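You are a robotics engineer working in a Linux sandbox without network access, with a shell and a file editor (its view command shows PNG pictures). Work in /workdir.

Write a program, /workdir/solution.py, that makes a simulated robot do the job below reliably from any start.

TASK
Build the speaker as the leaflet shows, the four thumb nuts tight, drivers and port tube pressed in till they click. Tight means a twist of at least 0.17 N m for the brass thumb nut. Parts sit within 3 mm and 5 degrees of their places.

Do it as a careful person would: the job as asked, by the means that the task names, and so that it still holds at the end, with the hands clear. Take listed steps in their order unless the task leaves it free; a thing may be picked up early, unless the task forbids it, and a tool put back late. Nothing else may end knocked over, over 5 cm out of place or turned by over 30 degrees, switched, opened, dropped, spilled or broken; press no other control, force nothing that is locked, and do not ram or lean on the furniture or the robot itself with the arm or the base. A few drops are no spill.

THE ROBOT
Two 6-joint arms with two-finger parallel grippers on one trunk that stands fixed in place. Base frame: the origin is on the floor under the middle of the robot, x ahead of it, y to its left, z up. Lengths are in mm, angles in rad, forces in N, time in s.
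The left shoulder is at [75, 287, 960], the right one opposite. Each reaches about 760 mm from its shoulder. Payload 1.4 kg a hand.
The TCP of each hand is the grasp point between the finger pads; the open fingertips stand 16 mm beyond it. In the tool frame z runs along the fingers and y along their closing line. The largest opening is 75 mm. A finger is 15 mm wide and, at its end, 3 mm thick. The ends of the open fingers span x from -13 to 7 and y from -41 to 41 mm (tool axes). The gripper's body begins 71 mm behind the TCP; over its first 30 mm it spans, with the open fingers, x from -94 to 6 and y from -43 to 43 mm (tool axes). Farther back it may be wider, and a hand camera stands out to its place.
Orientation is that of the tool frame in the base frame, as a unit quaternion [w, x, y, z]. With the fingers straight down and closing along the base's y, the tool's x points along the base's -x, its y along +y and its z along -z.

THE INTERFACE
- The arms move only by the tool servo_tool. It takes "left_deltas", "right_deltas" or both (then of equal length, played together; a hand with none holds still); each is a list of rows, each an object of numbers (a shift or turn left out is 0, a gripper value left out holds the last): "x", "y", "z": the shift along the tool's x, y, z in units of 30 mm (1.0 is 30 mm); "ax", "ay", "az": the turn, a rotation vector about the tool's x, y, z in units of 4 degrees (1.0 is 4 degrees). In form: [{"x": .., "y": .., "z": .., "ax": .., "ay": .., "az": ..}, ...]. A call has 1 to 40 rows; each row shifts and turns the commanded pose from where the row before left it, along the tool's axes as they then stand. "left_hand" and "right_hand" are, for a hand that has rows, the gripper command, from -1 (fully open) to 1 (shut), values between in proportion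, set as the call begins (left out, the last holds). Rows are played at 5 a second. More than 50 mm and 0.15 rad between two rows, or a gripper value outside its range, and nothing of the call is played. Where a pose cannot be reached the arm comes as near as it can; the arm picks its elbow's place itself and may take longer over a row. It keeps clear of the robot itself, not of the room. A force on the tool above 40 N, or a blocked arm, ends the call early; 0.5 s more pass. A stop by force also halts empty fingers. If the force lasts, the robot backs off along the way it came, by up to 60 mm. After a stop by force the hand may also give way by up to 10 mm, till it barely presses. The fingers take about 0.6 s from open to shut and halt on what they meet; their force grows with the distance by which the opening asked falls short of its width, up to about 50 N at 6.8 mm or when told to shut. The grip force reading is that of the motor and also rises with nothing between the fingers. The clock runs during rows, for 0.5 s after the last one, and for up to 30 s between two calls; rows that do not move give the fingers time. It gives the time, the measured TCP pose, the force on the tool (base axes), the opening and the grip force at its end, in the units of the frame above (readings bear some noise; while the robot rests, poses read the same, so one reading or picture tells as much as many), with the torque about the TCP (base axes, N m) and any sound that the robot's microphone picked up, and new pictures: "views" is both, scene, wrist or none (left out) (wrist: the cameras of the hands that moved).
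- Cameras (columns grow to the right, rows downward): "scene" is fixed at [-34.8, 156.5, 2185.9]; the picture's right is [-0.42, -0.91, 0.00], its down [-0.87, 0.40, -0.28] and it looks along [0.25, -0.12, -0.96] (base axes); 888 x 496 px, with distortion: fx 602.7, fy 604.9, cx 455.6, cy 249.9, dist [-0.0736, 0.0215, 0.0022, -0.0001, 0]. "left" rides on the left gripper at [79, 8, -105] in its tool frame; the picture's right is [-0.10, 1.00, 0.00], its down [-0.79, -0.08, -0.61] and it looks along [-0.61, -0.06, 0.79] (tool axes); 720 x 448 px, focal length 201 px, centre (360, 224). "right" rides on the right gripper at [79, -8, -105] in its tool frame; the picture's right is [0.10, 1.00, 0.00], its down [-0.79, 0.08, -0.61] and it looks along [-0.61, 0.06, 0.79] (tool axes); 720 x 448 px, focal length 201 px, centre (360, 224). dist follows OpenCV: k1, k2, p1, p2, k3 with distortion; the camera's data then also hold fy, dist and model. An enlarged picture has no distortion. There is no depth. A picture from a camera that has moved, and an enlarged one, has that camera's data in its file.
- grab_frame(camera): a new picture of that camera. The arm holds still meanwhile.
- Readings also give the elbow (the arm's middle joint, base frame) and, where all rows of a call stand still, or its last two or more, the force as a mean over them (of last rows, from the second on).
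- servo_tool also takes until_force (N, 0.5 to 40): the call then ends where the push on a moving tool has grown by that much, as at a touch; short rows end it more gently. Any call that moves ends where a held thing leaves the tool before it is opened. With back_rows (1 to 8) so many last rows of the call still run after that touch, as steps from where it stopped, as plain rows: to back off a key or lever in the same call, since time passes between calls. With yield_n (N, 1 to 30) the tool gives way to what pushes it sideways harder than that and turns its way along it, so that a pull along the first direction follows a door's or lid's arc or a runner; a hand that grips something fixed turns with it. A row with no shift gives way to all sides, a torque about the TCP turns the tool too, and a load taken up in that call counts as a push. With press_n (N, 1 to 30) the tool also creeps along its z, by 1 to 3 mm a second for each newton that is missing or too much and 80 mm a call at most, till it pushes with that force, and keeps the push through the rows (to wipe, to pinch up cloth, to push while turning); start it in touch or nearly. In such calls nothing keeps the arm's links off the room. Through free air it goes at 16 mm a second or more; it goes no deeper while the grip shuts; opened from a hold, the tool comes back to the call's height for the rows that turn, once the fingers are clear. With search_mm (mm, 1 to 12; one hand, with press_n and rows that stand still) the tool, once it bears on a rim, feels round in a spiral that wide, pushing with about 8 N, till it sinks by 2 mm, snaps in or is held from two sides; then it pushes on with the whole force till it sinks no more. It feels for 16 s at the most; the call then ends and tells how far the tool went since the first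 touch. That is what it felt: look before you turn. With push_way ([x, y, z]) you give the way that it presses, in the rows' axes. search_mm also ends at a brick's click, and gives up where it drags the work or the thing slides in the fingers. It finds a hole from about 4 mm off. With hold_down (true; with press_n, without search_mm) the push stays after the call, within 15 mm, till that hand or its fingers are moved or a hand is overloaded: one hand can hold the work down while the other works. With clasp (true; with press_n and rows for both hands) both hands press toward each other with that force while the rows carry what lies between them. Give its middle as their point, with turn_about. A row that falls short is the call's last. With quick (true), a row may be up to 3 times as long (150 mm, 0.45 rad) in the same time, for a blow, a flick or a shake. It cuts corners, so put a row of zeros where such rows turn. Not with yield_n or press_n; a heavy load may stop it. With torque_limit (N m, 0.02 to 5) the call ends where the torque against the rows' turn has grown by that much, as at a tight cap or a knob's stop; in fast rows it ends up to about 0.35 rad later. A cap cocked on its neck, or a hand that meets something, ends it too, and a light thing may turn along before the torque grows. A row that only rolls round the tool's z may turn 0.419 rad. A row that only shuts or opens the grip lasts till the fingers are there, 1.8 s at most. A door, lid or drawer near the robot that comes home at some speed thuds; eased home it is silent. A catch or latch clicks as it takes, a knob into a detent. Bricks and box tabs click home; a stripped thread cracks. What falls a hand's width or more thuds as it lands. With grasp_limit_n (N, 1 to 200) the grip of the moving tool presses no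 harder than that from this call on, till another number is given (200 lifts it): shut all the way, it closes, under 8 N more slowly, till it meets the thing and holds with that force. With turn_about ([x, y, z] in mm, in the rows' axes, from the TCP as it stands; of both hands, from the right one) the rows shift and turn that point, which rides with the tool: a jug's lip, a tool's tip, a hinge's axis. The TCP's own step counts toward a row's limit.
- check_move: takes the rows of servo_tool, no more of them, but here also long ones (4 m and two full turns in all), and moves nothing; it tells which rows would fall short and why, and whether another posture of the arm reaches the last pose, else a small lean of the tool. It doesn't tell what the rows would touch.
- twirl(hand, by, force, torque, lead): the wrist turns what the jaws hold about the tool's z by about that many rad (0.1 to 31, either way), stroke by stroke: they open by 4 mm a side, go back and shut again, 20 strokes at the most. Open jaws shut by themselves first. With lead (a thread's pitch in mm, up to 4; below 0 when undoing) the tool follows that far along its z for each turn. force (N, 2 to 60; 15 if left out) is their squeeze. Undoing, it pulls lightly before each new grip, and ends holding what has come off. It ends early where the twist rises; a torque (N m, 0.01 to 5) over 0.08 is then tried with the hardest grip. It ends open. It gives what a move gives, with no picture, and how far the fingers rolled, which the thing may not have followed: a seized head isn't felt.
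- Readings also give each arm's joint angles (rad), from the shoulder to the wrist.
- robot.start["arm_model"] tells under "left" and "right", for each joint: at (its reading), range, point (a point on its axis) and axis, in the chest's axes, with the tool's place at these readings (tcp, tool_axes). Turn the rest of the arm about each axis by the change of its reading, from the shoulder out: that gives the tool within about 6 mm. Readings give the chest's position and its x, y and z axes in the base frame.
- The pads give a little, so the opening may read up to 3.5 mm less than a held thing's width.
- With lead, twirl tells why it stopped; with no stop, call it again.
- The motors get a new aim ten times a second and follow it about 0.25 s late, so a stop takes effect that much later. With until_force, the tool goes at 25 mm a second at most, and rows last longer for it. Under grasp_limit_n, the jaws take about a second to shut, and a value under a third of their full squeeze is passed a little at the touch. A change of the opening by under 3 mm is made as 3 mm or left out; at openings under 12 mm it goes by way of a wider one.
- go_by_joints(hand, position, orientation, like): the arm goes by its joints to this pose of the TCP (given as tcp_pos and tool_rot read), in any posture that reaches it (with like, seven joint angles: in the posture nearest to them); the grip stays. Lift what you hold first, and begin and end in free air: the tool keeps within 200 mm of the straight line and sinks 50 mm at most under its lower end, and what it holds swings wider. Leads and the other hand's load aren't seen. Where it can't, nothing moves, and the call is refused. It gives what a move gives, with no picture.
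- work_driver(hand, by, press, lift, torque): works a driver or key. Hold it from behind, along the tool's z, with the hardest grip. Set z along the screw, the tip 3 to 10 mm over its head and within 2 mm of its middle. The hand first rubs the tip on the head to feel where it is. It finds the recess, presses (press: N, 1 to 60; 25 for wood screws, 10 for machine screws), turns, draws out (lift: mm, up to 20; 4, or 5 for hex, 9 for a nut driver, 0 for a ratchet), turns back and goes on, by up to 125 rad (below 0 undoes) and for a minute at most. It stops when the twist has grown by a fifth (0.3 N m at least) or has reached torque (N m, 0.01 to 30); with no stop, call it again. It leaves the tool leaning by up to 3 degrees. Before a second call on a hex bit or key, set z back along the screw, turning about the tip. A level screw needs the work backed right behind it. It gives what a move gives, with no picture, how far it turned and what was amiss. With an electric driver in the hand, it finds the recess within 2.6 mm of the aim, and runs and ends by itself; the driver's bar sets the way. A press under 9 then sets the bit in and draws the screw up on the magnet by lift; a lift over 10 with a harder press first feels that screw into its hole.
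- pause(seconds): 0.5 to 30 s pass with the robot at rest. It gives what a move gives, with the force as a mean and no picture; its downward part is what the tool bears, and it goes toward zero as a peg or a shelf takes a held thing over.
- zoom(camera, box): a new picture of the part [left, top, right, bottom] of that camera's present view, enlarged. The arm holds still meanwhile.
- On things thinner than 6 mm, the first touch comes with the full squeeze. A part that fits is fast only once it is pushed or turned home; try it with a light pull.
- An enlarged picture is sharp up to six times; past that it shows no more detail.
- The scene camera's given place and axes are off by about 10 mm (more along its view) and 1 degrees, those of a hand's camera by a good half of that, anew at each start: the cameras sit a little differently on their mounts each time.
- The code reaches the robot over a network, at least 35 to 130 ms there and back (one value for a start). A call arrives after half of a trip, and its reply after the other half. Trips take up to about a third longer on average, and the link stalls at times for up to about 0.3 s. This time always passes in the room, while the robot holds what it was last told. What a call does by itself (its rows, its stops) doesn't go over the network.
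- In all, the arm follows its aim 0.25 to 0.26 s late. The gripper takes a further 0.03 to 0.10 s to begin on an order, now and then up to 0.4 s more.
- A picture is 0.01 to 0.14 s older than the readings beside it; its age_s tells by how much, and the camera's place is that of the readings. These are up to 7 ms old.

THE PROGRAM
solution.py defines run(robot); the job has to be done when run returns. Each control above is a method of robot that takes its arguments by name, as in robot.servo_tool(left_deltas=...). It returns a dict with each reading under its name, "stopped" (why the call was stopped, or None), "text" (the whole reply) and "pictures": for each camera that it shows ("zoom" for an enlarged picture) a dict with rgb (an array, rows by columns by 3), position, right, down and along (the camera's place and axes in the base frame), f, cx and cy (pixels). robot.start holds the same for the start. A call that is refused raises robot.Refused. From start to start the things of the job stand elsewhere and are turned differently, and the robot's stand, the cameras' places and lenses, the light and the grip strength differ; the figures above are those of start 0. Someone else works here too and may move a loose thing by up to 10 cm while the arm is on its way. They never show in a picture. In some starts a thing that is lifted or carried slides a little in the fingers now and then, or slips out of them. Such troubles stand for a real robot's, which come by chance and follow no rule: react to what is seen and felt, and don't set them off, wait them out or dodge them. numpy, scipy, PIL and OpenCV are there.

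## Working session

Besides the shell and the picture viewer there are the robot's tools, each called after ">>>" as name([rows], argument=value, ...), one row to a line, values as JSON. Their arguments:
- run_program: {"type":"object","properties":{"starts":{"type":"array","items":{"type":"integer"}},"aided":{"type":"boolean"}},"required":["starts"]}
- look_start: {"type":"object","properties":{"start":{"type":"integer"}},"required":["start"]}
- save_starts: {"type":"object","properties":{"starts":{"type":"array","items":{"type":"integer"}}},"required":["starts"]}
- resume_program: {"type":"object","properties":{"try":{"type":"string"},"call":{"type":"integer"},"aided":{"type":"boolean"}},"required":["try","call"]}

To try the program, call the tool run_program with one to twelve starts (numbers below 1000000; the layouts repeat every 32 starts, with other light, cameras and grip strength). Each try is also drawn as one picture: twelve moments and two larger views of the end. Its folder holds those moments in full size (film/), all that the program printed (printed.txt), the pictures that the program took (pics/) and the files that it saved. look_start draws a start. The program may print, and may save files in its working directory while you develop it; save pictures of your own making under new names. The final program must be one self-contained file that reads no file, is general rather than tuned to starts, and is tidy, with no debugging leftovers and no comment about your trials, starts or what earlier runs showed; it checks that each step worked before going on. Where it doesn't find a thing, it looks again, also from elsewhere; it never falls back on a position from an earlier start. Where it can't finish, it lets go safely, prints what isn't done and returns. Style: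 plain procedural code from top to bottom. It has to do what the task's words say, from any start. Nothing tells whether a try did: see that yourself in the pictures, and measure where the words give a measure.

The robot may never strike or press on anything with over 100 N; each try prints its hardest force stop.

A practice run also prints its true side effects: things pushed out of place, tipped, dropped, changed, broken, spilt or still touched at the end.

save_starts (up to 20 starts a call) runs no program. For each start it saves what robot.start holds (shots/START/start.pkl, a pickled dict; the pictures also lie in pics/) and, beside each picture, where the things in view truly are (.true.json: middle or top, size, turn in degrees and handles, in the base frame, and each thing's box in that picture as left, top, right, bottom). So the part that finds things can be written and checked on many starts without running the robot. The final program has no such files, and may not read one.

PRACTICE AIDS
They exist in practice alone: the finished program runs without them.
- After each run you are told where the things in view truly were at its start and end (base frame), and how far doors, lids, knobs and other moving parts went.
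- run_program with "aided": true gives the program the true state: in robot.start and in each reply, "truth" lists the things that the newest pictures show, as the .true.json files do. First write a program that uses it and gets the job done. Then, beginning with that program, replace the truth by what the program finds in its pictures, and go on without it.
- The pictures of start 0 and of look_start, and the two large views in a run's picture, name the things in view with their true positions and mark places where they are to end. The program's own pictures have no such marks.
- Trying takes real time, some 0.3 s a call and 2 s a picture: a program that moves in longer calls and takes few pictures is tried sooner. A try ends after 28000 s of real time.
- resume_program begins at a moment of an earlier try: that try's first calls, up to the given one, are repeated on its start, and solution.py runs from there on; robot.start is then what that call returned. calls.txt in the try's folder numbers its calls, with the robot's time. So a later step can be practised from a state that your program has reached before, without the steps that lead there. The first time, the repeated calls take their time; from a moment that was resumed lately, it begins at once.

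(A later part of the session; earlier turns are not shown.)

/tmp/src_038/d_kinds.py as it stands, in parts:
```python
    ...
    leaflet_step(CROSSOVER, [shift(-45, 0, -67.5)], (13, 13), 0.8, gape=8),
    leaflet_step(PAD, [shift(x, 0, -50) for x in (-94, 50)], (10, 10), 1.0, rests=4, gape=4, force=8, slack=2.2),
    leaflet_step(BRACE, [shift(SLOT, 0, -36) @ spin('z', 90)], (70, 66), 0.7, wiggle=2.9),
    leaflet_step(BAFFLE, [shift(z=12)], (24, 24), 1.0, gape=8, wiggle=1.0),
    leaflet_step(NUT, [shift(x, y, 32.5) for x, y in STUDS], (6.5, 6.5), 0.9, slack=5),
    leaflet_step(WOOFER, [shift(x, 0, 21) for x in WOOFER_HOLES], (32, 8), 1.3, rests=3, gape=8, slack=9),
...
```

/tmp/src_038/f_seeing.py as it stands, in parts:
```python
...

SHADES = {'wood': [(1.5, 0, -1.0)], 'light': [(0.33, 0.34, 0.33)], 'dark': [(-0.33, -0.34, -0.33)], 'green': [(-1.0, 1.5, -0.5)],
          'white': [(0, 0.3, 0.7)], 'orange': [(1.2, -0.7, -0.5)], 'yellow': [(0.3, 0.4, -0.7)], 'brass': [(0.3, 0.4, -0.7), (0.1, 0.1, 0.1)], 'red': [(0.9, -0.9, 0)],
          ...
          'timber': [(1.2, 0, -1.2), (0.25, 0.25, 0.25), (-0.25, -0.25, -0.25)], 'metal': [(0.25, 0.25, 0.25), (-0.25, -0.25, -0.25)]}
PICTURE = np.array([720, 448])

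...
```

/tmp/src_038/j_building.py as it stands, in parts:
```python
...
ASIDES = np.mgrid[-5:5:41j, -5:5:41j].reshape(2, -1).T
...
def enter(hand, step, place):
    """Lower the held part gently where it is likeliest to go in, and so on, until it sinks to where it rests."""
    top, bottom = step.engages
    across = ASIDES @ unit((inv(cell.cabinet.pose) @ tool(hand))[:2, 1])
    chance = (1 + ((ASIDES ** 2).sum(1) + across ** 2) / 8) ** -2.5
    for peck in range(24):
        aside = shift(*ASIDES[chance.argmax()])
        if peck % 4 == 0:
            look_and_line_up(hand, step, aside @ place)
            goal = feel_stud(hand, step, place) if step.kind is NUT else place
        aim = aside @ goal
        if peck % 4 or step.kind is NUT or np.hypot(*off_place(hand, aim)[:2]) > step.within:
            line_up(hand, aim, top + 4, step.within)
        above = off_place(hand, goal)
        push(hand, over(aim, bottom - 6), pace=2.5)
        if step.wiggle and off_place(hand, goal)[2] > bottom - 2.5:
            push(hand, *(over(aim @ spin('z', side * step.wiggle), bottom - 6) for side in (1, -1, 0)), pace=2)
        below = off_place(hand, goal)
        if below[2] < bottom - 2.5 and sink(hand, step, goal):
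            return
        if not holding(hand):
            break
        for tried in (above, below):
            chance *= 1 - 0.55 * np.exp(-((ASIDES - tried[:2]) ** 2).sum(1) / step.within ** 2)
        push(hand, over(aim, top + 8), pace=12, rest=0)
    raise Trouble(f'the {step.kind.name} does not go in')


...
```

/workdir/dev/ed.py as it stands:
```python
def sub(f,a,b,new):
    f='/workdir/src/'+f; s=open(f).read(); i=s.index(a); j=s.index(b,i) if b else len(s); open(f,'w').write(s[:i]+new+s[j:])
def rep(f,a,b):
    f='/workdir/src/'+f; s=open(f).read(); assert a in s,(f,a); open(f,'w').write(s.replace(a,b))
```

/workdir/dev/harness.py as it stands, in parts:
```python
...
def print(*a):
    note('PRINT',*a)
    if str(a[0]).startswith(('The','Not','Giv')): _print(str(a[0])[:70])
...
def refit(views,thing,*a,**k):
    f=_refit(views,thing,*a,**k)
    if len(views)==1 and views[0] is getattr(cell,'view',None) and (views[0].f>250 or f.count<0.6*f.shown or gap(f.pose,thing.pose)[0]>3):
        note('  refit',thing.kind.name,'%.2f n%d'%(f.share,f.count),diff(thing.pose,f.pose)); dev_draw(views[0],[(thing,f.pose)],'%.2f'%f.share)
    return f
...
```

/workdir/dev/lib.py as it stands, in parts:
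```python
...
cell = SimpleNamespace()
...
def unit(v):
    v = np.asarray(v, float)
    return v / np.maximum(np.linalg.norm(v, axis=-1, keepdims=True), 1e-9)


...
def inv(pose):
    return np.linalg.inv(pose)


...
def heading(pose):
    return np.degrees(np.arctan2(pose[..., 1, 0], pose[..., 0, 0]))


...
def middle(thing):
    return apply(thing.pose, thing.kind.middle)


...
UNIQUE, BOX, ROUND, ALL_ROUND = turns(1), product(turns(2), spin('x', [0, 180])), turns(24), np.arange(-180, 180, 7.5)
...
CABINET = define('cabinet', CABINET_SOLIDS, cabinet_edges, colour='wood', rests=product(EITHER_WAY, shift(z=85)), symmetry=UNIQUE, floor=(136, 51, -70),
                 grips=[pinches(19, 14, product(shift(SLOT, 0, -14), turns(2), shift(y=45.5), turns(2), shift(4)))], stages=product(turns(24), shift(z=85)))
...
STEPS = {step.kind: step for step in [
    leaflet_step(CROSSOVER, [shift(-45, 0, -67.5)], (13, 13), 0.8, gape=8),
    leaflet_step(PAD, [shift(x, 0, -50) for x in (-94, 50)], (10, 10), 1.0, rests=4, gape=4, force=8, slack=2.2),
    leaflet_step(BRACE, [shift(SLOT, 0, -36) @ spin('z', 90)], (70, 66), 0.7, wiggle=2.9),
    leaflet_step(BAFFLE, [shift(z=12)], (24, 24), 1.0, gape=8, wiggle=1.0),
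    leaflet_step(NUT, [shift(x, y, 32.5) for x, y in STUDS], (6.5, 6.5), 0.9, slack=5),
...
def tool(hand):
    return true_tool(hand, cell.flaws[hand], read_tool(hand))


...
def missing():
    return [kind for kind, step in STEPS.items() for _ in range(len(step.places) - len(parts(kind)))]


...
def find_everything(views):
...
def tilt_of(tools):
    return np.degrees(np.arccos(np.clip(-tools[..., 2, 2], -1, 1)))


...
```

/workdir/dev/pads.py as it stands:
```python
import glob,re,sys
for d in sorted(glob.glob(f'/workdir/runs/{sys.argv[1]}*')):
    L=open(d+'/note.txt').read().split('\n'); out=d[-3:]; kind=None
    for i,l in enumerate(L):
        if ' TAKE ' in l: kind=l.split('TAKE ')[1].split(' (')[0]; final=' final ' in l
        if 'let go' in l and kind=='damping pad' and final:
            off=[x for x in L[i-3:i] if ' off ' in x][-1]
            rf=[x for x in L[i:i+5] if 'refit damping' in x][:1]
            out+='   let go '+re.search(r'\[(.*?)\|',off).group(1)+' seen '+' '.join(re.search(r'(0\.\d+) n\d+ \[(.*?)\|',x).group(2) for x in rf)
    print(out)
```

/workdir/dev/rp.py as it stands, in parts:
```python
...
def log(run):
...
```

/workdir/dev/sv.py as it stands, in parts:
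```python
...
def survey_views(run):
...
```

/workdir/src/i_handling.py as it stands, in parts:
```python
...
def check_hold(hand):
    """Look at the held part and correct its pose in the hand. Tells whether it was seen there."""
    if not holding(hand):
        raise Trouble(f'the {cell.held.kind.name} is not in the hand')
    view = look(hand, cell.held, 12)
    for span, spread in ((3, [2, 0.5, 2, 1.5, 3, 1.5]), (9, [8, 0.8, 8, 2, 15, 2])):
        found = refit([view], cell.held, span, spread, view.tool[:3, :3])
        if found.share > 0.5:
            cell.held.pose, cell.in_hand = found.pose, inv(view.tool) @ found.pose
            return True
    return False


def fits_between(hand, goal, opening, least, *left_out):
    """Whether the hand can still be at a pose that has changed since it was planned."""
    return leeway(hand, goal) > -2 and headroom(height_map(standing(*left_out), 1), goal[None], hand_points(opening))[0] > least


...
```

```bash
cd /workdir/dev && python3 - <<'E'
from ed import *
sub('f_seeing.py',"SHADES = {","PICTURE =",'''SHADES = {'light': [(0.33, 0.34, 0.33)], 'dark': [(-0.33, -0.34, -0.33)], 'white': [(0, 0.3, 0.7)], 'wood': [(1.5, 0, -1.0)],
          'green': [(-1.0, 1.5, -0.5)], 'orange': [(1.2, -0.7, -0.5)], 'red': [(1.2, -2.1, 0.9)], 'lemon': [(-0.3, 1.0, -0.7)],
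          'yellow': [(0.3, 0.4, -0.7)], 'brass': [(0.3, 0.4, -0.7), (0.1, 0.1, 0.1)], 'metal': [(0.25, 0.25, 0.25), (-0.25, -0.25, -0.25)],
          'grey': [(0.1, -1.0, 1.0), (0.2, 0.2, 0.2), (-0.2, -0.2, -0.2)], 'timber': [(1.2, 0, -1.2), (0.25, 0.25, 0.25), (-0.25, -0.25, -0.25)]}
''')
sub('i_handling.py',"    for span, spread in ((3, [2, 0.5","def fits_between",'''    found = refit([view], cell.held, 3, [2, 0.5, 2, 1.5, 3, 1.5], view.tool[:3, :3])
    if found.share < 0.55:
        slid = refit([view], cell.held, 9, [8, 0.8, 8, 2, 15, 2], view.tool[:3, :3])
        found = slid if slid.share > found.share + 0.04 else found
    if found.share > 0.43:
        cell.held.pose, cell.in_hand = found.pose, inv(view.tool) @ found.pose
    return found.share > 0.43


''')
rep('j_building.py','''    across = ASIDES @ unit((inv(cell.cabinet.pose) @ tool(hand))[:2, 1])
    chance = (1 + ((ASIDES ** 2).sum(1) + across ** 2) / 8) ** -2.5
''','''    chance = (1 + (ASIDES ** 2).sum(1) / 8) ** -2.5
''')
rep('d_kinds.py','force=8, slack=2.2','force=8, slack=2.0')
rep('d_kinds.py','0.9, slack=5)','0.9, slack=8)')
E
./build.sh dev/x0.py; cat sv.py
```

```text
from rp import *
import json,sys,time,resource
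def survey_views(run):
    d=f'/workdir/runs/{run}/pics'
    def pic(f):
        p=json.load(open(f[:-3]+'json')); p['rgb']=cv2.imread(f)[:,:,::-1].copy(); return p
    files=sorted(glob.glob(d+'/*_zoom.png'),key=lambda f:int(f.split('/')[-1].split('_')[0]))[:14]
    r0=log('031_start34')[0][0]
    cell.readings=r0['state']; cell.mounts={h:inv(read_tool(h))@camera_of(r0['pics'][h]) for h in HANDS}
    try:
        L,E=log(run); ws=[e['state'][e['kw']['camera']+'_width'] for e in E[:14]]; cell.readings=L[0]['state']; cell.mounts={h:inv(read_tool(h))@camera_of(L[0]['pics'][h]) for h in HANDS}
    except FileNotFoundError: ws=([74.9]+[0]*6)*2
    cell.flaws={h:FLAWS_USUAL.copy() for h in HANDS}; cell.things=[]; cell.lost=[]; cell.fingertips={}; cell.held=None; new_thing(CHEST,np.eye(4)); V=[]
    for k,(f,w) in enumerate(zip(files,ws)):
        h=HANDS[k//7]; v=make_view(h,pic(f),w)
        if k%7==0:
            cell.fingertips[h],_=find_fingertips(v); cell.flaws[h][15:18]=FINGERTIPS-apply(cell.mounts[h],cell.fingertips[h])
        else: V.append(v)
    return V
if __name__=='__main__':
    for run in sys.argv[1:]:
        t=time.time(); V=survey_views(run); find_everything(V)
        print(run,'%.0fs'%(time.time()-t),resource.getrusage(0).ru_maxrss//1000,'MB',[k.name for k in missing()],' '.join('%s(%d %d %d t%d)'%(t.kind.name.split()[-1][:2],*middle(t),180-tilt_of(t.pose)) for t in cell.things[3:] if t.kind is not LEAFLET),flush=True)
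```

```bash
cd /workdir/dev && python3 - <<'E'
s=open('sv.py').read()
s=s.replace("cell.lost=[]","cell.lost={}; lib.overview=lambda:None")
s=s[:s.index("if __name__")]+'''if __name__=='__main__':
    for run in sys.argv[1:]:
        t=time.time(); V=survey_views(run); find_everything(V)
        truth=log(run)[0][0]['r'].get('truth') or []; out=''
        if truth:
            mine=[t for t in cell.things if t.kind in STEPS or t.kind is CABINET]
            pairs=[(t,min((x for x in truth if x['name'].endswith(t.kind.name)),key=lambda x:np.linalg.norm(np.array(x['centre'])-middle(t)),default=None)) for t in mine]
            pairs=[p for p in pairs if p[1]]
            A=np.array([np.r_[middle(t)[:2],1] for t,_ in pairs]); B=np.array([x['centre'] for _,x in pairs])-np.array([middle(t) for t,_ in pairs])
            E=B-A@np.linalg.lstsq(A,B,rcond=None)[0]
            for (t,x),e in zip(pairs,E):
                tilt=180-tilt_of(t.pose); turn=(heading(t.pose)-x['yaw']+180)%360-180
                if np.linalg.norm(e)>6 or abs(tilt-x['tilt'])>12 or t.kind.symmetry is UNIQUE and abs(turn)>10: out+=' %s %s t%d/%d turn %d;'%(t.kind.name,np.round(e),tilt,x['tilt'],turn)
        print(run,'missing',[k.name for k in missing()],out,flush=True)
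'''
open('sv.py','w').write(s)
E
(python3 sv.py $(ls ../runs | grep -E "^03[58]") > /tmp/sv.txt 2>&1 &)
```

```text
(no output)
```

>>> run_program(starts=[106,107,108,109,110,111,112,113,114,115,116], aided=true)

```text
start 106: the program ran to its end; ended at 1453 s after 686 calls; force stops 0; side effects: none; picture: runs/039_start106/film.png
truly, at the start (base frame, mm): speaker cabinet middle [385.0, -101.0, 794.0], turned 13.0 degrees; crossover middle [347.0, 180.0, 768.0], turned 49.0 degrees; window brace middle [353.0, 275.0, 782.0], turned -89.0 degrees; damping pad middle [262.0, 209.0, 768.0], turned 84.0 degrees; damping pad middle [264.0, 86.0, 768.0], turned 91.0 degrees; speaker baffle middle [473.0, 192.0, 768.0], turned -89.0 degrees; woofer middle [508.0, -352.0, 768.0], turned 10.0 degrees; woofer middle [410.0, -504.0, 768.0], turned 152.0 degrees; tweeter middle [290.0, -317.0, 761.0], turned -132.0 degrees; port tube middle [287.0, -395.0, 765.0], turned -150.0 degrees; brass thumb nut middle [547.0, -233.0, 747.0], turned -151.0 degrees; brass thumb nut middle [338.0, -233.0, 747.0], turned 132.0 degrees; brass thumb nut middle [287.0, -535.0, 755.0], turned -17.0 degrees; brass thumb nut middle [407.0, -412.0, 755.0], turned 166.0 degrees; driver parts board middle [395.0, -412.0, 746.0], turned -90.0 degrees; cabinet parts board middle [385.0, 190.0, 753.0], turned -89.0 degrees
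truly, at the end (base frame, mm): speaker cabinet middle [398.0, -100.0, 794.0], turned -76.0 degrees; crossover middle [389.0, -64.0, 769.0], turned -76.0 degrees; window brace middle [400.0, -106.0, 789.0], turned 14.0 degrees; damping pad middle [413.0, -157.0, 775.0], turned -76.0 degrees; damping pad middle [378.0, -17.0, 775.0], turned 104.0 degrees; speaker baffle middle [401.0, -108.0, 831.0], turned -76.0 degrees; woofer middle [380.0, -28.0, 826.0], turned 129.0 degrees; woofer middle [408.0, -138.0, 826.0], turned -145.0 degrees; tweeter middle [394.0, -83.0, 833.0], turned 33.0 degrees; port tube middle [424.0, -197.0, 819.0], turned -151.0 degrees; brass thumb nut middle [469.0, -218.0, 844.0], turned 155.0 degrees; brass thumb nut middle [331.0, 2.0, 844.0], turned -98.0 degrees; brass thumb nut middle [408.0, 22.0, 844.0], turned 89.0 degrees; brass thumb nut middle [392.0, -238.0, 844.0], turned -137.0 degrees; driver parts board middle [395.0, -412.0, 746.0], turned -90.0 degrees; blue plug middle [502.0, 444.0, 747.0], turned -90.0 degrees
The speaker is built.
JUDGE []
t 1452 real 1401 from 01:30

start 107: the program ran to its end; ended at 1819 s after 823 calls; force stops 0; side effects: none; picture: runs/039_start107/film.png
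truly, at the start (base frame, mm): speaker cabinet middle [507.0, 21.0, 794.0], turned 160.0 degrees; crossover middle [518.0, 280.0, 770.0], turned 157.0 degrees; window brace middle [511.0, 409.0, 782.0], turned -91.0 degrees; damping pad middle [434.0, 371.0, 768.0], turned -15.0 degrees; damping pad middle [428.0, 296.0, 768.0], turned -144.0 degrees; speaker baffle middle [627.0, 321.0, 768.0], turned -91.0 degrees; woofer middle [635.0, -182.0, 768.0], turned -90.0 degrees; woofer middle [578.0, -363.0, 768.0], turned 76.0 degrees; tweeter middle [478.0, -152.0, 761.0], turned 172.0 degrees; port tube middle [430.0, -344.0, 765.0], turned 49.0 degrees; brass thumb nut middle [473.0, -221.0, 755.0], turned -38.0 degrees; brass thumb nut middle [415.0, -209.0, 755.0], turned 155.0 degrees; brass thumb nut middle [376.0, -410.0, 747.0], turned 77.0 degrees; brass thumb nut middle [655.0, -371.0, 755.0], turned -55.0 degrees; driver parts board middle [545.0, -262.0, 746.0], turned -90.0 degrees; cabinet parts board middle [539.0, 323.0, 753.0], turned -91.0 degrees
truly, at the end (base frame, mm): speaker cabinet middle [413.0, 35.0, 794.0], turned -89.0 degrees; window brace middle [414.0, 29.0, 789.0], turned -179.0 degrees; damping pad middle [412.0, -21.0, 775.0], turned -89.0 degrees; damping pad middle [411.0, 122.0, 775.0], turned 91.0 degrees; speaker baffle middle [413.0, 27.0, 831.0], turned -89.0 degrees; woofer middle [412.0, 110.0, 826.0], turned -63.0 degrees; woofer middle [414.0, -4.0, 826.0], turned 145.0 degrees; tweeter middle [413.0, 53.0, 833.0], turned 167.0 degrees; port tube middle [415.0, -65.0, 819.0], turned -60.0 degrees; brass thumb nut middle [455.0, -96.0, 844.0], turned -62.0 degrees; brass thumb nut middle [371.0, 151.0, 844.0],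 turned -120.0 degrees; brass thumb nut middle [375.0, -97.0, 844.0], turned 34.0 degrees; brass thumb nut middle [451.0, 152.0, 844.0], turned 14.0 degrees
The speaker is built.
JUDGE ['damping pad [-2.  -2.   0.5] y0 t0']
t 1819 real 1534 from 01:30

start 108: the program ran to its end; ended at 1604 s after 714 calls; force stops 0; side effects: none; picture: runs/039_start108/film.png
truly, at the start (base frame, mm): speaker cabinet middle [454.0, 32.0, 794.0], turned -7.0 degrees; crossover middle [381.0, 250.0, 762.0], turned -179.0 degrees; window brace middle [387.0, 416.0, 782.0], turned -89.0 degrees; damping pad middle [306.0, 344.0, 768.0], turned -96.0 degrees; damping pad middle [299.0, 260.0, 768.0], turned -44.0 degrees; speaker baffle middle [506.0, 332.0, 768.0], turned -89.0 degrees; woofer middle [568.0, -282.0, 768.0], turned 28.0 degrees; woofer middle [493.0, -379.0, 768.0], turned -177.0 degrees; tweeter middle [373.0, -131.0, 753.0], turned -153.0 degrees; port tube middle [457.0, -441.0, 765.0], turned 53.0 degrees; brass thumb nut middle [511.0, -103.0, 747.0], turned 171.0 degrees; brass thumb nut middle [443.0, -244.0, 755.0], turned 160.0 degrees; brass thumb nut middle [287.0, -345.0, 755.0], turned -178.0 degrees; brass thumb nut middle [455.0, -305.0, 755.0], turned 59.0 degrees; cabinet parts board middle [418.0, 331.0, 753.0], turned -89.0 degrees; driver parts board middle [432.0, -321.0, 746.0], turned -88.0 degrees
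truly, at the end (base frame, mm): speaker cabinet middle [386.0, 22.0, 794.0], turned -60.0 degrees; crossover middle [368.0, 53.0, 769.0], turned -60.0 degrees; window brace middle [389.0, 16.0, 789.0], turned -150.0 degrees; damping pad middle [416.0, -27.0, 775.0], turned 120.0 degrees; damping pad middle [342.0, 95.0, 775.0], turned -60.0 degrees; speaker baffle middle [391.0, 14.0, 831.0], turned -60.0 degrees; woofer middle [349.0, 86.0, 826.0], turned -135.0 degrees; woofer middle [406.0, -13.0, 826.0], turned -91.0 degrees; tweeter middle [378.0, 37.0, 833.0], turned -73.0 degrees; port tube middle [437.0, -65.0, 819.0], turned 133.0 degrees; brass thumb nut middle [487.0, -72.0, 844.0], turned -18.0 degrees; brass thumb nut middle [293.0, 102.0, 844.0], turned 159.0 degrees; brass thumb nut middle [363.0, 142.0, 844.0], turned 158.0 degrees; brass thumb nut middle [418.0, -112.0, 844.0], turned -78.0 degrees; cabinet parts board middle [418.0, 331.0, 753.0], turned -89.0 degrees; driver parts board middle [432.0, -321.0, 746.0], turned -88.0 degrees
The speaker is built.
JUDGE []
t 1603 real 1417 from 01:30

start 109: the program ran to its end; ended at 1945 s after 860 calls; force stops 0; side effects: none; picture: runs/039_start109/film.png
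truly, at the start (base frame, mm): speaker cabinet middle [510.0, 67.0, 794.0], turned -81.0 degrees; crossover middle [352.0, 218.0, 761.0], turned -14.0 degrees; window brace middle [415.0, 467.0, 782.0], turned -90.0 degrees; damping pad middle [320.0, 476.0, 768.0], turned 86.0 degrees; damping pad middle [346.0, 343.0, 768.0], turned -171.0 degrees; speaker baffle middle [533.0, 382.0, 768.0], turned -90.0 degrees; woofer middle [568.0, -214.0, 768.0], turned 163.0 degrees; woofer middle [386.0, -362.0, 768.0], turned 157.0 degrees; tweeter middle [369.0, -215.0, 761.0], turned -67.0 degrees; port tube middle [553.0, -306.0, 765.0], turned -119.0 degrees; brass thumb nut middle [504.0, -141.0, 755.0], turned 157.0 degrees; brass thumb nut middle [371.0, -52.0, 747.0], turned -111.0 degrees; brass thumb nut middle [379.0, -290.0, 755.0], turned -129.0 degrees; brass thumb nut middle [305.0, -383.0, 755.0], turned -174.0 degrees; driver parts board middle [430.0, -262.0, 746.0], turned -91.0 degrees; cabinet parts board middle [445.0, 382.0, 753.0], turned -90.0 degrees
truly, at the end (base frame, mm): speaker cabinet middle [443.0, 54.0, 794.0], turned -89.0 degrees; crossover middle [442.0, 91.0, 769.0], turned -89.0 degrees; window brace middle [443.0, 49.0, 789.0], turned -178.0 degrees; damping pad middle [445.0, -4.0, 775.0], turned 91.0 degrees; damping pad middle [441.0, 139.0, 775.0], turned 92.0 degrees; speaker baffle middle [444.0, 46.0, 831.0], turned -88.0 degrees; woofer middle [441.0, 129.0, 826.0], turned 112.0 degrees; woofer middle [444.0, 15.0, 826.0], turned -4.0 degrees; tweeter middle [443.0, 72.0, 833.0], turned -8.0 degrees; port tube middle [446.0, -46.0, 819.0], turned -118.0 degrees; brass thumb nut middle [486.0, -77.0, 844.0], turned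 -31.0 degrees; brass thumb nut middle [400.0, 169.0, 844.0], turned -102.0 degrees; brass thumb nut middle [406.0, -79.0, 844.0], turned 169.0 degrees; brass thumb nut middle [480.0, 171.0, 844.0], turned -29.0 degrees; cabinet parts board middle [445.0, 382.0, 753.0], turned -90.0 degrees; driver parts board middle [430.0, -262.0, 746.0], turned -91.0 degrees
The speaker is built.
JUDGE []
t 1944 real 1627 from 01:30

start 110: the program ran to its end; ended at 1756 s after 794 calls; force stops 0; side effects: none; picture: runs/039_start110/film.png
truly, at the start (base frame, mm): speaker cabinet middle [407.0, 132.0, 794.0], turned 153.0 degrees; crossover middle [357.0, 395.0, 770.0], turned -94.0 degrees; window brace middle [365.0, 514.0, 782.0], turned -94.0 degrees; damping pad middle [282.0, 475.0, 768.0], turned 65.0 degrees; damping pad middle [278.0, 342.0, 768.0], turned 158.0 degrees; speaker baffle middle [477.0, 421.0, 768.0], turned -94.0 degrees; woofer middle [302.0, -166.0, 768.0], turned -174.0 degrees; woofer middle [514.0, -217.0, 768.0], turned -18.0 degrees; tweeter middle [441.0, -118.0, 761.0], turned 130.0 degrees; port tube middle [527.0, -292.0, 765.0], turned -74.0 degrees; brass thumb nut middle [324.0, -96.0, 755.0], turned -95.0 degrees; brass thumb nut middle [332.0, -52.0, 747.0], turned -141.0 degrees; brass thumb nut middle [496.0, -362.0, 750.0], turned 115.0 degrees; brass thumb nut middle [456.0, -302.0, 755.0], turned -62.0 degrees; driver parts board middle [395.0, -212.0, 746.0], turned -90.0 degrees; cabinet parts board middle [389.0, 428.0, 753.0], turned -94.0 degrees
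truly, at the end (base frame, mm): speaker cabinet middle [395.0, 134.0, 794.0], turned -121.0 degrees; crossover middle [414.0, 166.0, 769.0], turned -121.0 degrees; window brace middle [393.0, 129.0, 789.0], turned 149.0 degrees; damping pad middle [365.0, 85.0, 775.0], turned 58.0 degrees; damping pad middle [440.0, 209.0, 775.0], turned 59.0 degrees; speaker baffle middle [391.0, 127.0, 831.0], turned -121.0 degrees; woofer middle [434.0, 198.0, 826.0], turned -120.0 degrees; woofer middle [375.0, 100.0, 826.0], turned 165.0 degrees; tweeter middle [405.0, 149.0, 833.0], turned 23.0 degrees; port tube middle [344.0, 48.0, 819.0], turned -49.0 degrees; brass thumb nut middle [421.0, 254.0, 844.0], turned -16.0 degrees; brass thumb nut middle [362.0, 0.0, 844.0], turned 104.0 degrees; brass thumb nut middle [489.0, 213.0, 844.0], turned 153.0 degrees; brass thumb nut middle [293.0, 41.0, 844.0], turned -79.0 degrees; cabinet parts board middle [389.0, 428.0, 753.0], turned -94.0 degrees; driver parts board middle [395.0, -212.0, 746.0], turned -90.0 degrees
The speaker is built.
JUDGE []
t 1755 real 1553 from 01:30

start 111: the program ran to its end; ended at 1917 s after 887 calls; force stops 0; side effects: none; picture: runs/039_start111/film.png
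truly, at the start (base frame, mm): speaker cabinet middle [581.0, 53.0, 794.0], turned -89.0 degrees; crossover middle [476.0, 261.0, 765.0], turned -141.0 degrees; window brace middle [454.0, 460.0, 782.0], turned -86.0 degrees; damping pad middle [365.0, 445.0, 768.0], turned 124.0 degrees; damping pad middle [389.0, 374.0, 768.0], turned -106.0 degrees; speaker baffle middle [577.0, 383.0, 768.0], turned -86.0 degrees; woofer middle [585.0, -155.0, 768.0], turned -27.0 degrees; woofer middle [502.0, -363.0, 768.0], turned -23.0 degrees; tweeter middle [499.0, -161.0, 761.0], turned 128.0 degrees; port tube middle [604.0, -304.0, 765.0], turned 144.0 degrees; brass thumb nut middle [415.0, -224.0, 755.0], turned 103.0 degrees; brass thumb nut middle [398.0, -62.0, 747.0], turned 36.0 degrees; brass thumb nut middle [314.0, -290.0, 751.0], turned -88.0 degrees; brass thumb nut middle [325.0, -242.0, 750.0], turned -16.0 degrees; cabinet parts board middle [490.0, 377.0, 753.0], turned -86.0 degrees; purple plug middle [602.0, 564.0, 747.0], turned -90.0 degrees
truly, at the end (base frame, mm): speaker cabinet middle [437.0, 99.0, 794.0], turned -135.0 degrees; window brace middle [432.0, 95.0, 789.0], turned 135.0 degrees; damping pad middle [395.0, 59.0, 775.0], turned 45.0 degrees; damping pad middle [498.0, 160.0, 775.0], turned -135.0 degrees; speaker baffle middle [431.0, 93.0, 831.0], turned -135.0 degrees; woofer middle [490.0, 152.0, 826.0], turned -65.0 degrees; woofer middle [409.0, 71.0, 826.0], turned -115.0 degrees; tweeter middle [450.0, 111.0, 833.0], turned -143.0 degrees; port tube middle [366.0, 28.0, 819.0], turned -81.0 degrees; brass thumb nut middle [490.0, 210.0, 844.0], turned 42.0 degrees; brass thumb nut middle [372.0, -22.0, 844.0], turned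 -16.0 degrees; brass thumb nut middle [547.0, 154.0, 844.0], turned 128.0 degrees; brass thumb nut middle [315.0, 34.0, 844.0], turned 0.0 degrees; cabinet parts board middle [490.0, 377.0, 753.0], turned -86.0 degrees
The speaker is built.
JUDGE []
t 1916 real 1644 from 01:30

start 112: the program ran to its end; ended at 1273 s after 589 calls; force stops 0; side effects: none; picture: runs/039_start112/film.png
truly, at the start (base frame, mm): speaker cabinet middle [426.0, -41.0, 794.0], turned 22.0 degrees; crossover middle [412.0, 207.0, 767.0], turned 56.0 degrees; window brace middle [393.0, 366.0, 782.0], turned -88.0 degrees; damping pad middle [314.0, 338.0, 768.0], turned 2.0 degrees; damping pad middle [329.0, 191.0, 768.0], turned 141.0 degrees; speaker baffle middle [514.0, 285.0, 768.0], turned -88.0 degrees; woofer middle [454.0, -305.0, 768.0], turned -110.0 degrees; woofer middle [427.0, -427.0, 768.0], turned 179.0 degrees; tweeter middle [332.0, -277.0, 761.0], turned -86.0 degrees; port tube middle [552.0, -374.0, 765.0], turned -46.0 degrees; brass thumb nut middle [559.0, -203.0, 747.0], turned -107.0 degrees; brass thumb nut middle [452.0, -213.0, 747.0], turned -95.0 degrees; brass thumb nut middle [484.0, -475.0, 755.0], turned 34.0 degrees; brass thumb nut middle [421.0, -369.0, 755.0], turned 72.0 degrees; cabinet parts board middle [426.0, 282.0, 753.0], turned -88.0 degrees; driver parts board middle [442.0, -372.0, 746.0], turned -91.0 degrees
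truly, at the end (base frame, mm): speaker cabinet middle [328.0, -10.0, 794.0], turned -91.0 degrees; crossover middle [329.0, 27.0, 769.0], turned -91.0 degrees; window brace middle [329.0, -16.0, 789.0], turned 180.0 degrees; damping pad middle [329.0, -68.0, 775.0], turned -91.0 degrees; damping pad middle [330.0, 77.0, 775.0], turned 89.0 degrees; speaker baffle middle [329.0, -18.0, 831.0], turned -91.0 degrees; woofer middle [330.0, 65.0, 826.0], turned -20.0 degrees; woofer middle [328.0, -49.0, 826.0], turned -71.0 degrees; tweeter middle [329.0, 8.0, 833.0], turned -107.0 degrees; port tube middle [328.0, -110.0, 819.0], turned -164.0 degrees; brass thumb nut middle [290.0, 106.0, 844.0], turned -90.0 degrees; brass thumb nut middle [367.0, -143.0, 844.0], turned 165.0 degrees; brass thumb nut middle [370.0, 105.0, 844.0], turned 56.0 degrees; brass thumb nut middle [287.0, -142.0, 844.0], turned -4.0 degrees; cabinet parts board middle [426.0, 282.0, 753.0], turned -88.0 degrees; driver parts board middle [442.0, -372.0, 746.0], turned -91.0 degrees
The speaker is built.
JUDGE []
t 1272 real 1174 from 01:30

start 113: the program ran to its end; ended at 1412 s after 670 calls; force stops 0; side effects: none; picture: runs/039_start113/film.png
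truly, at the start (base frame, mm): speaker cabinet middle [379.0, -23.0, 794.0], turned -79.0 degrees; crossover middle [402.0, 231.0, 768.0], turned -119.0 degrees; window brace middle [401.0, 381.0, 782.0], turned -90.0 degrees; damping pad middle [320.0, 309.0, 768.0], turned -102.0 degrees; damping pad middle [320.0, 236.0, 768.0], turned 0.0 degrees; speaker baffle middle [518.0, 295.0, 768.0], turned -90.0 degrees; woofer middle [554.0, -257.0, 768.0], turned 34.0 degrees; woofer middle [505.0, -367.0, 768.0], turned -102.0 degrees; tweeter middle [456.0, -297.0, 761.0], turned -86.0 degrees; port tube middle [358.0, -393.0, 765.0], turned -8.0 degrees; brass thumb nut middle [533.0, -150.0, 747.0], turned 40.0 degrees; brass thumb nut middle [367.0, -278.0, 755.0], turned -13.0 degrees; brass thumb nut middle [300.0, -290.0, 755.0], turned 170.0 degrees; brass thumb nut middle [574.0, -443.0, 755.0], turned 83.0 degrees; cabinet parts board middle [430.0, 295.0, 753.0], turned -90.0 degrees; purple plug middle [552.0, 464.0, 747.0], turned -90.0 degrees
truly, at the end (base frame, mm): speaker cabinet middle [377.0, -25.0, 794.0], turned -79.0 degrees; crossover middle [370.0, 11.0, 769.0], turned -79.0 degrees; window brace middle [379.0, -31.0, 789.0], turned -169.0 degrees; damping pad middle [389.0, -80.0, 775.0], turned -79.0 degrees; damping pad middle [360.0, 61.0, 775.0], turned 101.0 degrees; speaker baffle middle [379.0, -33.0, 831.0], turned -79.0 degrees; woofer middle [363.0, 48.0, 826.0], turned 74.0 degrees; woofer middle [385.0, -64.0, 826.0], turned -4.0 degrees; tweeter middle [374.0, -8.0, 833.0], turned 2.0 degrees; port tube middle [397.0, -124.0, 819.0], turned -64.0 degrees; brass thumb nut middle [442.0, -146.0, 844.0], turned 61.0 degrees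; brass thumb nut middle [315.0, 81.0, 844.0], turned 51.0 degrees; brass thumb nut middle [364.0, -162.0, 844.0], turned -12.0 degrees; brass thumb nut middle [394.0, 97.0, 844.0], turned 84.0 degrees; cabinet parts board middle [431.0, 295.0, 753.0], turned -90.0 degrees; driver parts board middle [445.0, -362.0, 746.0], turned -90.0 degrees
The speaker is built.
JUDGE ['damping pad [-1.7  1.3  0.5] y0 t0']
t 1411 real 1333 from 01:30

start 114: the program ran to its end; ended at 1763 s after 782 calls; force stops 0; side effects: none; picture: runs/039_start114/film.png
truly, at the start (base frame, mm): speaker cabinet middle [389.0, 114.0, 794.0], turned 9.0 degrees; crossover middle [365.0, 264.0, 765.0], turned -31.0 degrees; window brace middle [365.0, 471.0, 782.0], turned -89.0 degrees; damping pad middle [278.0, 418.0, 768.0], turned -91.0 degrees; damping pad middle [288.0, 325.0, 768.0], turned 1.0 degrees; speaker baffle middle [484.0, 389.0, 768.0], turned -89.0 degrees; woofer middle [410.0, -145.0, 768.0], turned -120.0 degrees; woofer middle [364.0, -375.0, 768.0], turned -87.0 degrees; tweeter middle [531.0, -104.0, 753.0], turned -14.0 degrees; port tube middle [527.0, -369.0, 764.0], turned 10.0 degrees; brass thumb nut middle [343.0, -191.0, 755.0], turned -110.0 degrees; brass thumb nut middle [262.0, -102.0, 747.0], turned -53.0 degrees; brass thumb nut middle [329.0, -308.0, 755.0], turned 105.0 degrees; brass thumb nut middle [289.0, -379.0, 755.0], turned -22.0 degrees; cabinet parts board middle [396.0, 387.0, 753.0], turned -89.0 degrees; driver parts board middle [395.0, -262.0, 746.0], turned -90.0 degrees
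truly, at the end (base frame, mm): speaker cabinet middle [326.0, 80.0, 794.0], turned -91.0 degrees; crossover middle [326.0, 117.0, 769.0], turned -91.0 degrees; window brace middle [326.0, 74.0, 789.0], turned 179.0 degrees; damping pad middle [324.0, 23.0, 775.0], turned -91.0 degrees; damping pad middle [328.0, 166.0, 775.0], turned 89.0 degrees; speaker baffle middle [325.0, 72.0, 831.0], turned -91.0 degrees; woofer middle [327.0, 155.0, 826.0], turned -96.0 degrees; woofer middle [324.0, 41.0, 826.0], turned 57.0 degrees; tweeter middle [326.0, 98.0, 833.0], turned 53.0 degrees; port tube middle [323.0, -20.0, 819.0], turned 152.0 degrees; brass thumb nut middle [288.0, 197.0, 844.0], turned -168.0 degrees; brass thumb nut middle [362.0, -53.0, 844.0], turned 11.0 degrees; brass thumb nut middle [282.0, -51.0, 844.0], turned 1.0 degrees; brass thumb nut middle [368.0, 195.0, 844.0], turned 111.0 degrees; cabinet parts board middle [397.0, 387.0, 753.0], turned -89.0 degrees; driver parts board middle [395.0, -262.0, 746.0], turned -90.0 degrees
The speaker is built.
JUDGE []
t 1763 real 1479 from 01:30

start 115: the program ran to its end; ended at 1507 s after 692 calls; force stops 0; side effects: none; picture: runs/039_start115/film.png
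truly, at the start (base frame, mm): speaker cabinet middle [479.0, 52.0, 794.0], turned 164.0 degrees; crossover middle [405.0, 228.0, 763.0], turned 48.0 degrees; window brace middle [465.0, 467.0, 782.0], turned -90.0 degrees; damping pad middle [381.0, 467.0, 768.0], turned 97.0 degrees; damping pad middle [397.0, 393.0, 768.0], turned -172.0 degrees; speaker baffle middle [583.0, 382.0, 768.0], turned -90.0 degrees; woofer middle [625.0, -101.0, 760.0], turned 176.0 degrees; woofer middle [535.0, -348.0, 768.0], turned 67.0 degrees; tweeter middle [670.0, -192.0, 753.0], turned 30.0 degrees; port tube middle [476.0, -237.0, 765.0], turned 167.0 degrees; brass thumb nut middle [573.0, -226.0, 755.0], turned 124.0 degrees; brass thumb nut middle [469.0, -181.0, 755.0], turned 66.0 degrees; brass thumb nut middle [639.0, -361.0, 755.0], turned -172.0 degrees; brass thumb nut middle [456.0, -313.0, 755.0], turned -115.0 degrees; cabinet parts board middle [495.0, 382.0, 753.0], turned -90.0 degrees; driver parts board middle [495.0, -262.0, 746.0], turned -90.0 degrees
truly, at the end (base frame, mm): speaker cabinet middle [357.0, 40.0, 794.0], turned -92.0 degrees; crossover middle [359.0, 76.0, 769.0], turned -92.0 degrees; window brace middle [358.0, 34.0, 789.0], turned 178.0 degrees; damping pad middle [355.0, -18.0, 775.0], turned 88.0 degrees; damping pad middle [361.0, 126.0, 775.0], turned 88.0 degrees; speaker baffle middle [358.0, 32.0, 831.0], turned -92.0 degrees; woofer middle [360.0, 115.0, 826.0], turned 131.0 degrees; woofer middle [357.0, 1.0, 826.0], turned 110.0 degrees; tweeter middle [359.0, 58.0, 833.0], turned -61.0 degrees; port tube middle [355.0, -60.0, 819.0], turned -135.0 degrees; brass thumb nut middle [321.0, 157.0, 844.0], turned 145.0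 degrees; brass thumb nut middle [393.0, -94.0, 844.0], turned -35.0 degrees; brass thumb nut middle [401.0, 154.0, 844.0], turned -84.0 degrees; brass thumb nut middle [313.0, -91.0, 844.0], turned -84.0 degrees; cabinet parts board middle [495.0, 382.0, 753.0], turned -90.0 degrees
The speaker is built.
JUDGE []
t 1507 real 1315 from 01:30

start 116: the program ran to its end; ended at 1504 s after 677 calls; force stops 0; side effects: none; picture: runs/039_start116/film.png
truly, at the start (base frame, mm): speaker cabinet middle [378.0, -33.0, 794.0], turned -14.0 degrees; crossover middle [333.0, 260.0, 767.0], turned 76.0 degrees; window brace middle [346.0, 417.0, 782.0], turned -92.0 degrees; damping pad middle [276.0, 350.0, 768.0], turned -169.0 degrees; damping pad middle [261.0, 275.0, 768.0], turned -2.0 degrees; speaker baffle middle [461.0, 327.0, 768.0], turned -92.0 degrees; woofer middle [513.0, -231.0, 768.0], turned -23.0 degrees; woofer middle [350.0, -374.0, 768.0], turned 14.0 degrees; tweeter middle [423.0, -230.0, 761.0], turned 179.0 degrees; port tube middle [475.0, -331.0, 765.0], turned 73.0 degrees; brass thumb nut middle [273.0, -269.0, 755.0], turned -104.0 degrees; brass thumb nut middle [319.0, -208.0, 755.0], turned 5.0 degrees; brass thumb nut middle [317.0, -455.0, 755.0], turned -74.0 degrees; cabinet parts board middle [373.0, 331.0, 753.0], turned -92.0 degrees; driver parts board middle [382.0, -333.0, 746.0], turned -89.0 degrees; purple plug middle [502.0, 514.0, 747.0], turned -90.0 degrees
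truly, at the end (base frame, mm): speaker cabinet middle [335.0, 39.0, 794.0], turned -90.0 degrees; crossover middle [335.0, 76.0, 769.0], turned -90.0 degrees; window brace middle [334.0, 33.0, 789.0], turned 180.0 degrees; damping pad middle [335.0, -19.0, 775.0], turned -90.0 degrees; damping pad middle [333.0, 125.0, 775.0], turned -91.0 degrees; speaker baffle middle [336.0, 30.0, 831.0], turned -90.0 degrees; woofer middle [336.0, 113.0, 826.0], turned 11.0 degrees; woofer middle [336.0, -1.0, 826.0], turned 19.0 degrees; tweeter middle [336.0, 56.0, 833.0], turned -169.0 degrees; port tube middle [336.0, -62.0, 819.0], turned 154.0 degrees; brass thumb nut middle [295.0, 155.0, 844.0], turned 79.0 degrees; brass thumb nut middle [375.0, -93.0, 844.0], turned 19.0 degrees; brass thumb nut middle [295.0, -93.0, 844.0], turned -177.0 degrees; brass thumb nut middle [375.0, 155.0, 844.0], turned -48.0 degrees; cabinet parts board middle [373.0, 331.0, 753.0], turned -92.0 degrees; driver parts board middle [382.0, -333.0, 746.0], turned -89.0 degrees
The speaker is built.
JUDGE []
t 1504 real 1363 from 01:30
```

```bash
cd /workdir && rm -rf /tmp/src_039 && cp -r src /tmp/src_039 && wc -l src/* && python3 dev/sumry.py 039; python3 dev/pads.py 039; cat /tmp/sv.txt | tail -40
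```

```text
  105 src/a_geometry.py
   86 src/b_kinematics.py
  114 src/c_shapes.py
  226 src/d_kinds.py
  149 src/e_moving.py
  149 src/f_seeing.py
  415 src/g_survey.py
  172 src/h_planning.py
  219 src/i_handling.py
  305 src/j_building.py
 1940 total
039_start106: CAr CRl. PAl. PAl> PAr. BRl.8 BAl.6 NUr... NUr.. NUr.. NUr.9 T T T T WOr.P WOr.P TWr.P TUr> TUr> TUr.8P <#685 The speaker is built.> 1452s
039_start107: CAr CRl. PAl.5 <#107 damping pad is off its place> L PAl <#121 damping pad has slid in hand> L PAl. <#153 damping pad is off its place> L PAl.6 <#195 damping pad is off its place> L PAl. PAl. BRl. BAl... NUr (#297 lost NU)~C++ NUr.. NUr....+ NUr...+ NUr>+ NUl.14 T T T T WOr.7P WOr.P TWr.P TUr> TUr..P <#822 The speaker is built.> 1819s
039_start108: CAl CRl <#59 r9 (left hand): held thing left tool; comm> (#59 lost CR) LC+ CRl. PAl. PAl. <#134 damping pad is off its place> L PAr. BRl.5 BAl <#216 r6 (left hand): held thing left tool; comm> (#216 lost BA) LC+ BAl. NUr.... NUr... NUr.. NUr> NUl.. T T T T WOr <#549 r30 (right hand): held thing left tool; co> (#549 lost WO) LC+ WOl.P+ WOr....P TWl.P TUr> TUr.P <#713 The speaker is built.> 1604s
039_start109: CAl CRl> (#54 lost CR)~C+ CRr. PAl. PAl. BRl. BAl <#163 r6 (left hand): held thing left tool; comm> (#163 lost BA) LC-+ BAl. NUr.5 NUl.. NUr <#277 r5 (right hand): held thing left tool; com> (#277 lost NU) LC+ NUr..+ NUr>+ NUl.13 T T T T WOr> WOl.P WOr..P TWr.5P TUr> TUr> <#709 LEANT> <#709 something is in way at port tube> <#710 LEANT> L TUr> <#720 r5 (right hand): held thing left tool; com> (#720 lost TU) LC+ TUr> <#738 LEANT> <#738 something is in way at port tube> <#739 LEANT> L TUr>+ TUr>+ TUr>+ TUr.5P <#859 The speaker is built.> 1944s
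039_start110: CAl CRl. PAl. PAl.. <#116 damping pad is off its place> L PAl <#133 r9 (left hand): held thing left tool; comm> (#133 lost PA) LC-+ PAl. BRl. BAl. NUl.15 NUl.. NUr.. NUr> NUl.. T T T T WOl <#539 r5 (left hand): held thing left tool; comm> (#539 lost WO) LC+ WOl.P+ WOr.9P TWr> TWl.P TUr> TUl <#721 something is in way at port tube> L (#724 lost TU)C+ TUl.9P <#793 The speaker is built.> 1756s
039_start111: CAl CRl. PAl. PAl.. BRl.. BAl.5 NUr.. NUr> NUl.. NUr <#261 r6 (right hand): held thing left tool; com> (#261 lost NU) LC+ NUr...+ NUr>+ NUl>+ NUl.28 T T T T WOr> WOl <#685 r6 (left hand): held thing left tool; comm> (#685 lost WO) LC+ WOl.P+ WOr.P TWr> TWl.P TUr> TUl> TUl..P <#886 The speaker is built.> 1917s
039_start112: CAl CRl. PAl. PAl. BRl. BAl... NUr.. NUr.... NUr.. NUr.10 T T T T WOr.P WOr.P TWr.P TUr> TUr..P <#588 The speaker is built.> 1272s
039_start113: CRl. PAl. PAl. BRl.. BAl. NUr.9 NUr.... NUr.. NUr.22 T T T T WOr.P WOr.P TWr.P TUr> TUr..P <#669 The speaker is built.> 1412s
039_start114: CAl CRl. PAl. PAl. <#115 damping pad is off its place> L PAl. BRl.16 <#252 window brace has slid in hand> L BRl... BAl.. NUl... NUr> NUl.. NUr... NUr> NUl.5 T T T T WOr <#628 r5 (right hand): held thing left tool; com> (#628 lost WO) LC+ WOr.P+ WOr.P TWr.P TUr> TUr.P <#781 The speaker is built.> 1763s
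039_start115: CAr CRl. PAl. PAl. BRl... BAl.. NUr.... NUr.13 NUr.... NUr> NUl.. T T T T WOr> WOl.P WOr.P TWr> TWr.P TUr> TUr> TUr..P <#691 The speaker is built.> 1507s
039_start116: CAl CRl. PAl <#83 damping pad has slid in hand> L PAl. PAl. <#136 damping pad is off its place> L PAr. BRl.... BAl. NUr.. NUr.. NUr <#275 r13 (right hand): held thing left tool; co> (#275 lost NU) LC+ NUr>+ NUr..+ NUr>+ NUl... T T T T WOr.P WOr.P TWr.P TUr> TUr.P <#676 The speaker is built.> 1504s
106   let go -0.6 -0.0 3.0 seen 1.6 -0.5 0.1   let go 0.4 -0.4 3.5 seen 0.6 -0.7 -0.0
035_start65 missing [] 
035_start67 missing []  thumb nut [ 1. -1. -1.] t10/30 turn 152;
035_start69 missing [] 
035_start72 missing [] 
035_start74 missing [] 
035_start76 missing [] 
035_start79 missing [] 
035_start85 missing [] 
038_start100 missing [] 
038_start101 missing [] 
038_start102 missing [] 
038_start103 missing [] 
038_start104 missing [] 
038_start105 missing [] 
038_start96 missing [] 
038_start97 missing [] 
038_start98 missing [] 
038_start99 missing []  thumb nut [ 0. -2. -1.] t20/0 turn -36; thumb nut [-0. -0.  0.] t9/30 turn 152;Traceback (most recent call last):
  File "/workdir/dev/pads.py", line 7, in <module>
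    off=[x for x in L[i-3:i] if ' off ' in x][-1]
        ~~~~~~~~~~~~~~~~~~~~~~~~~~~~~~~~~~~~~^^^^
IndexError: list index out of range
```

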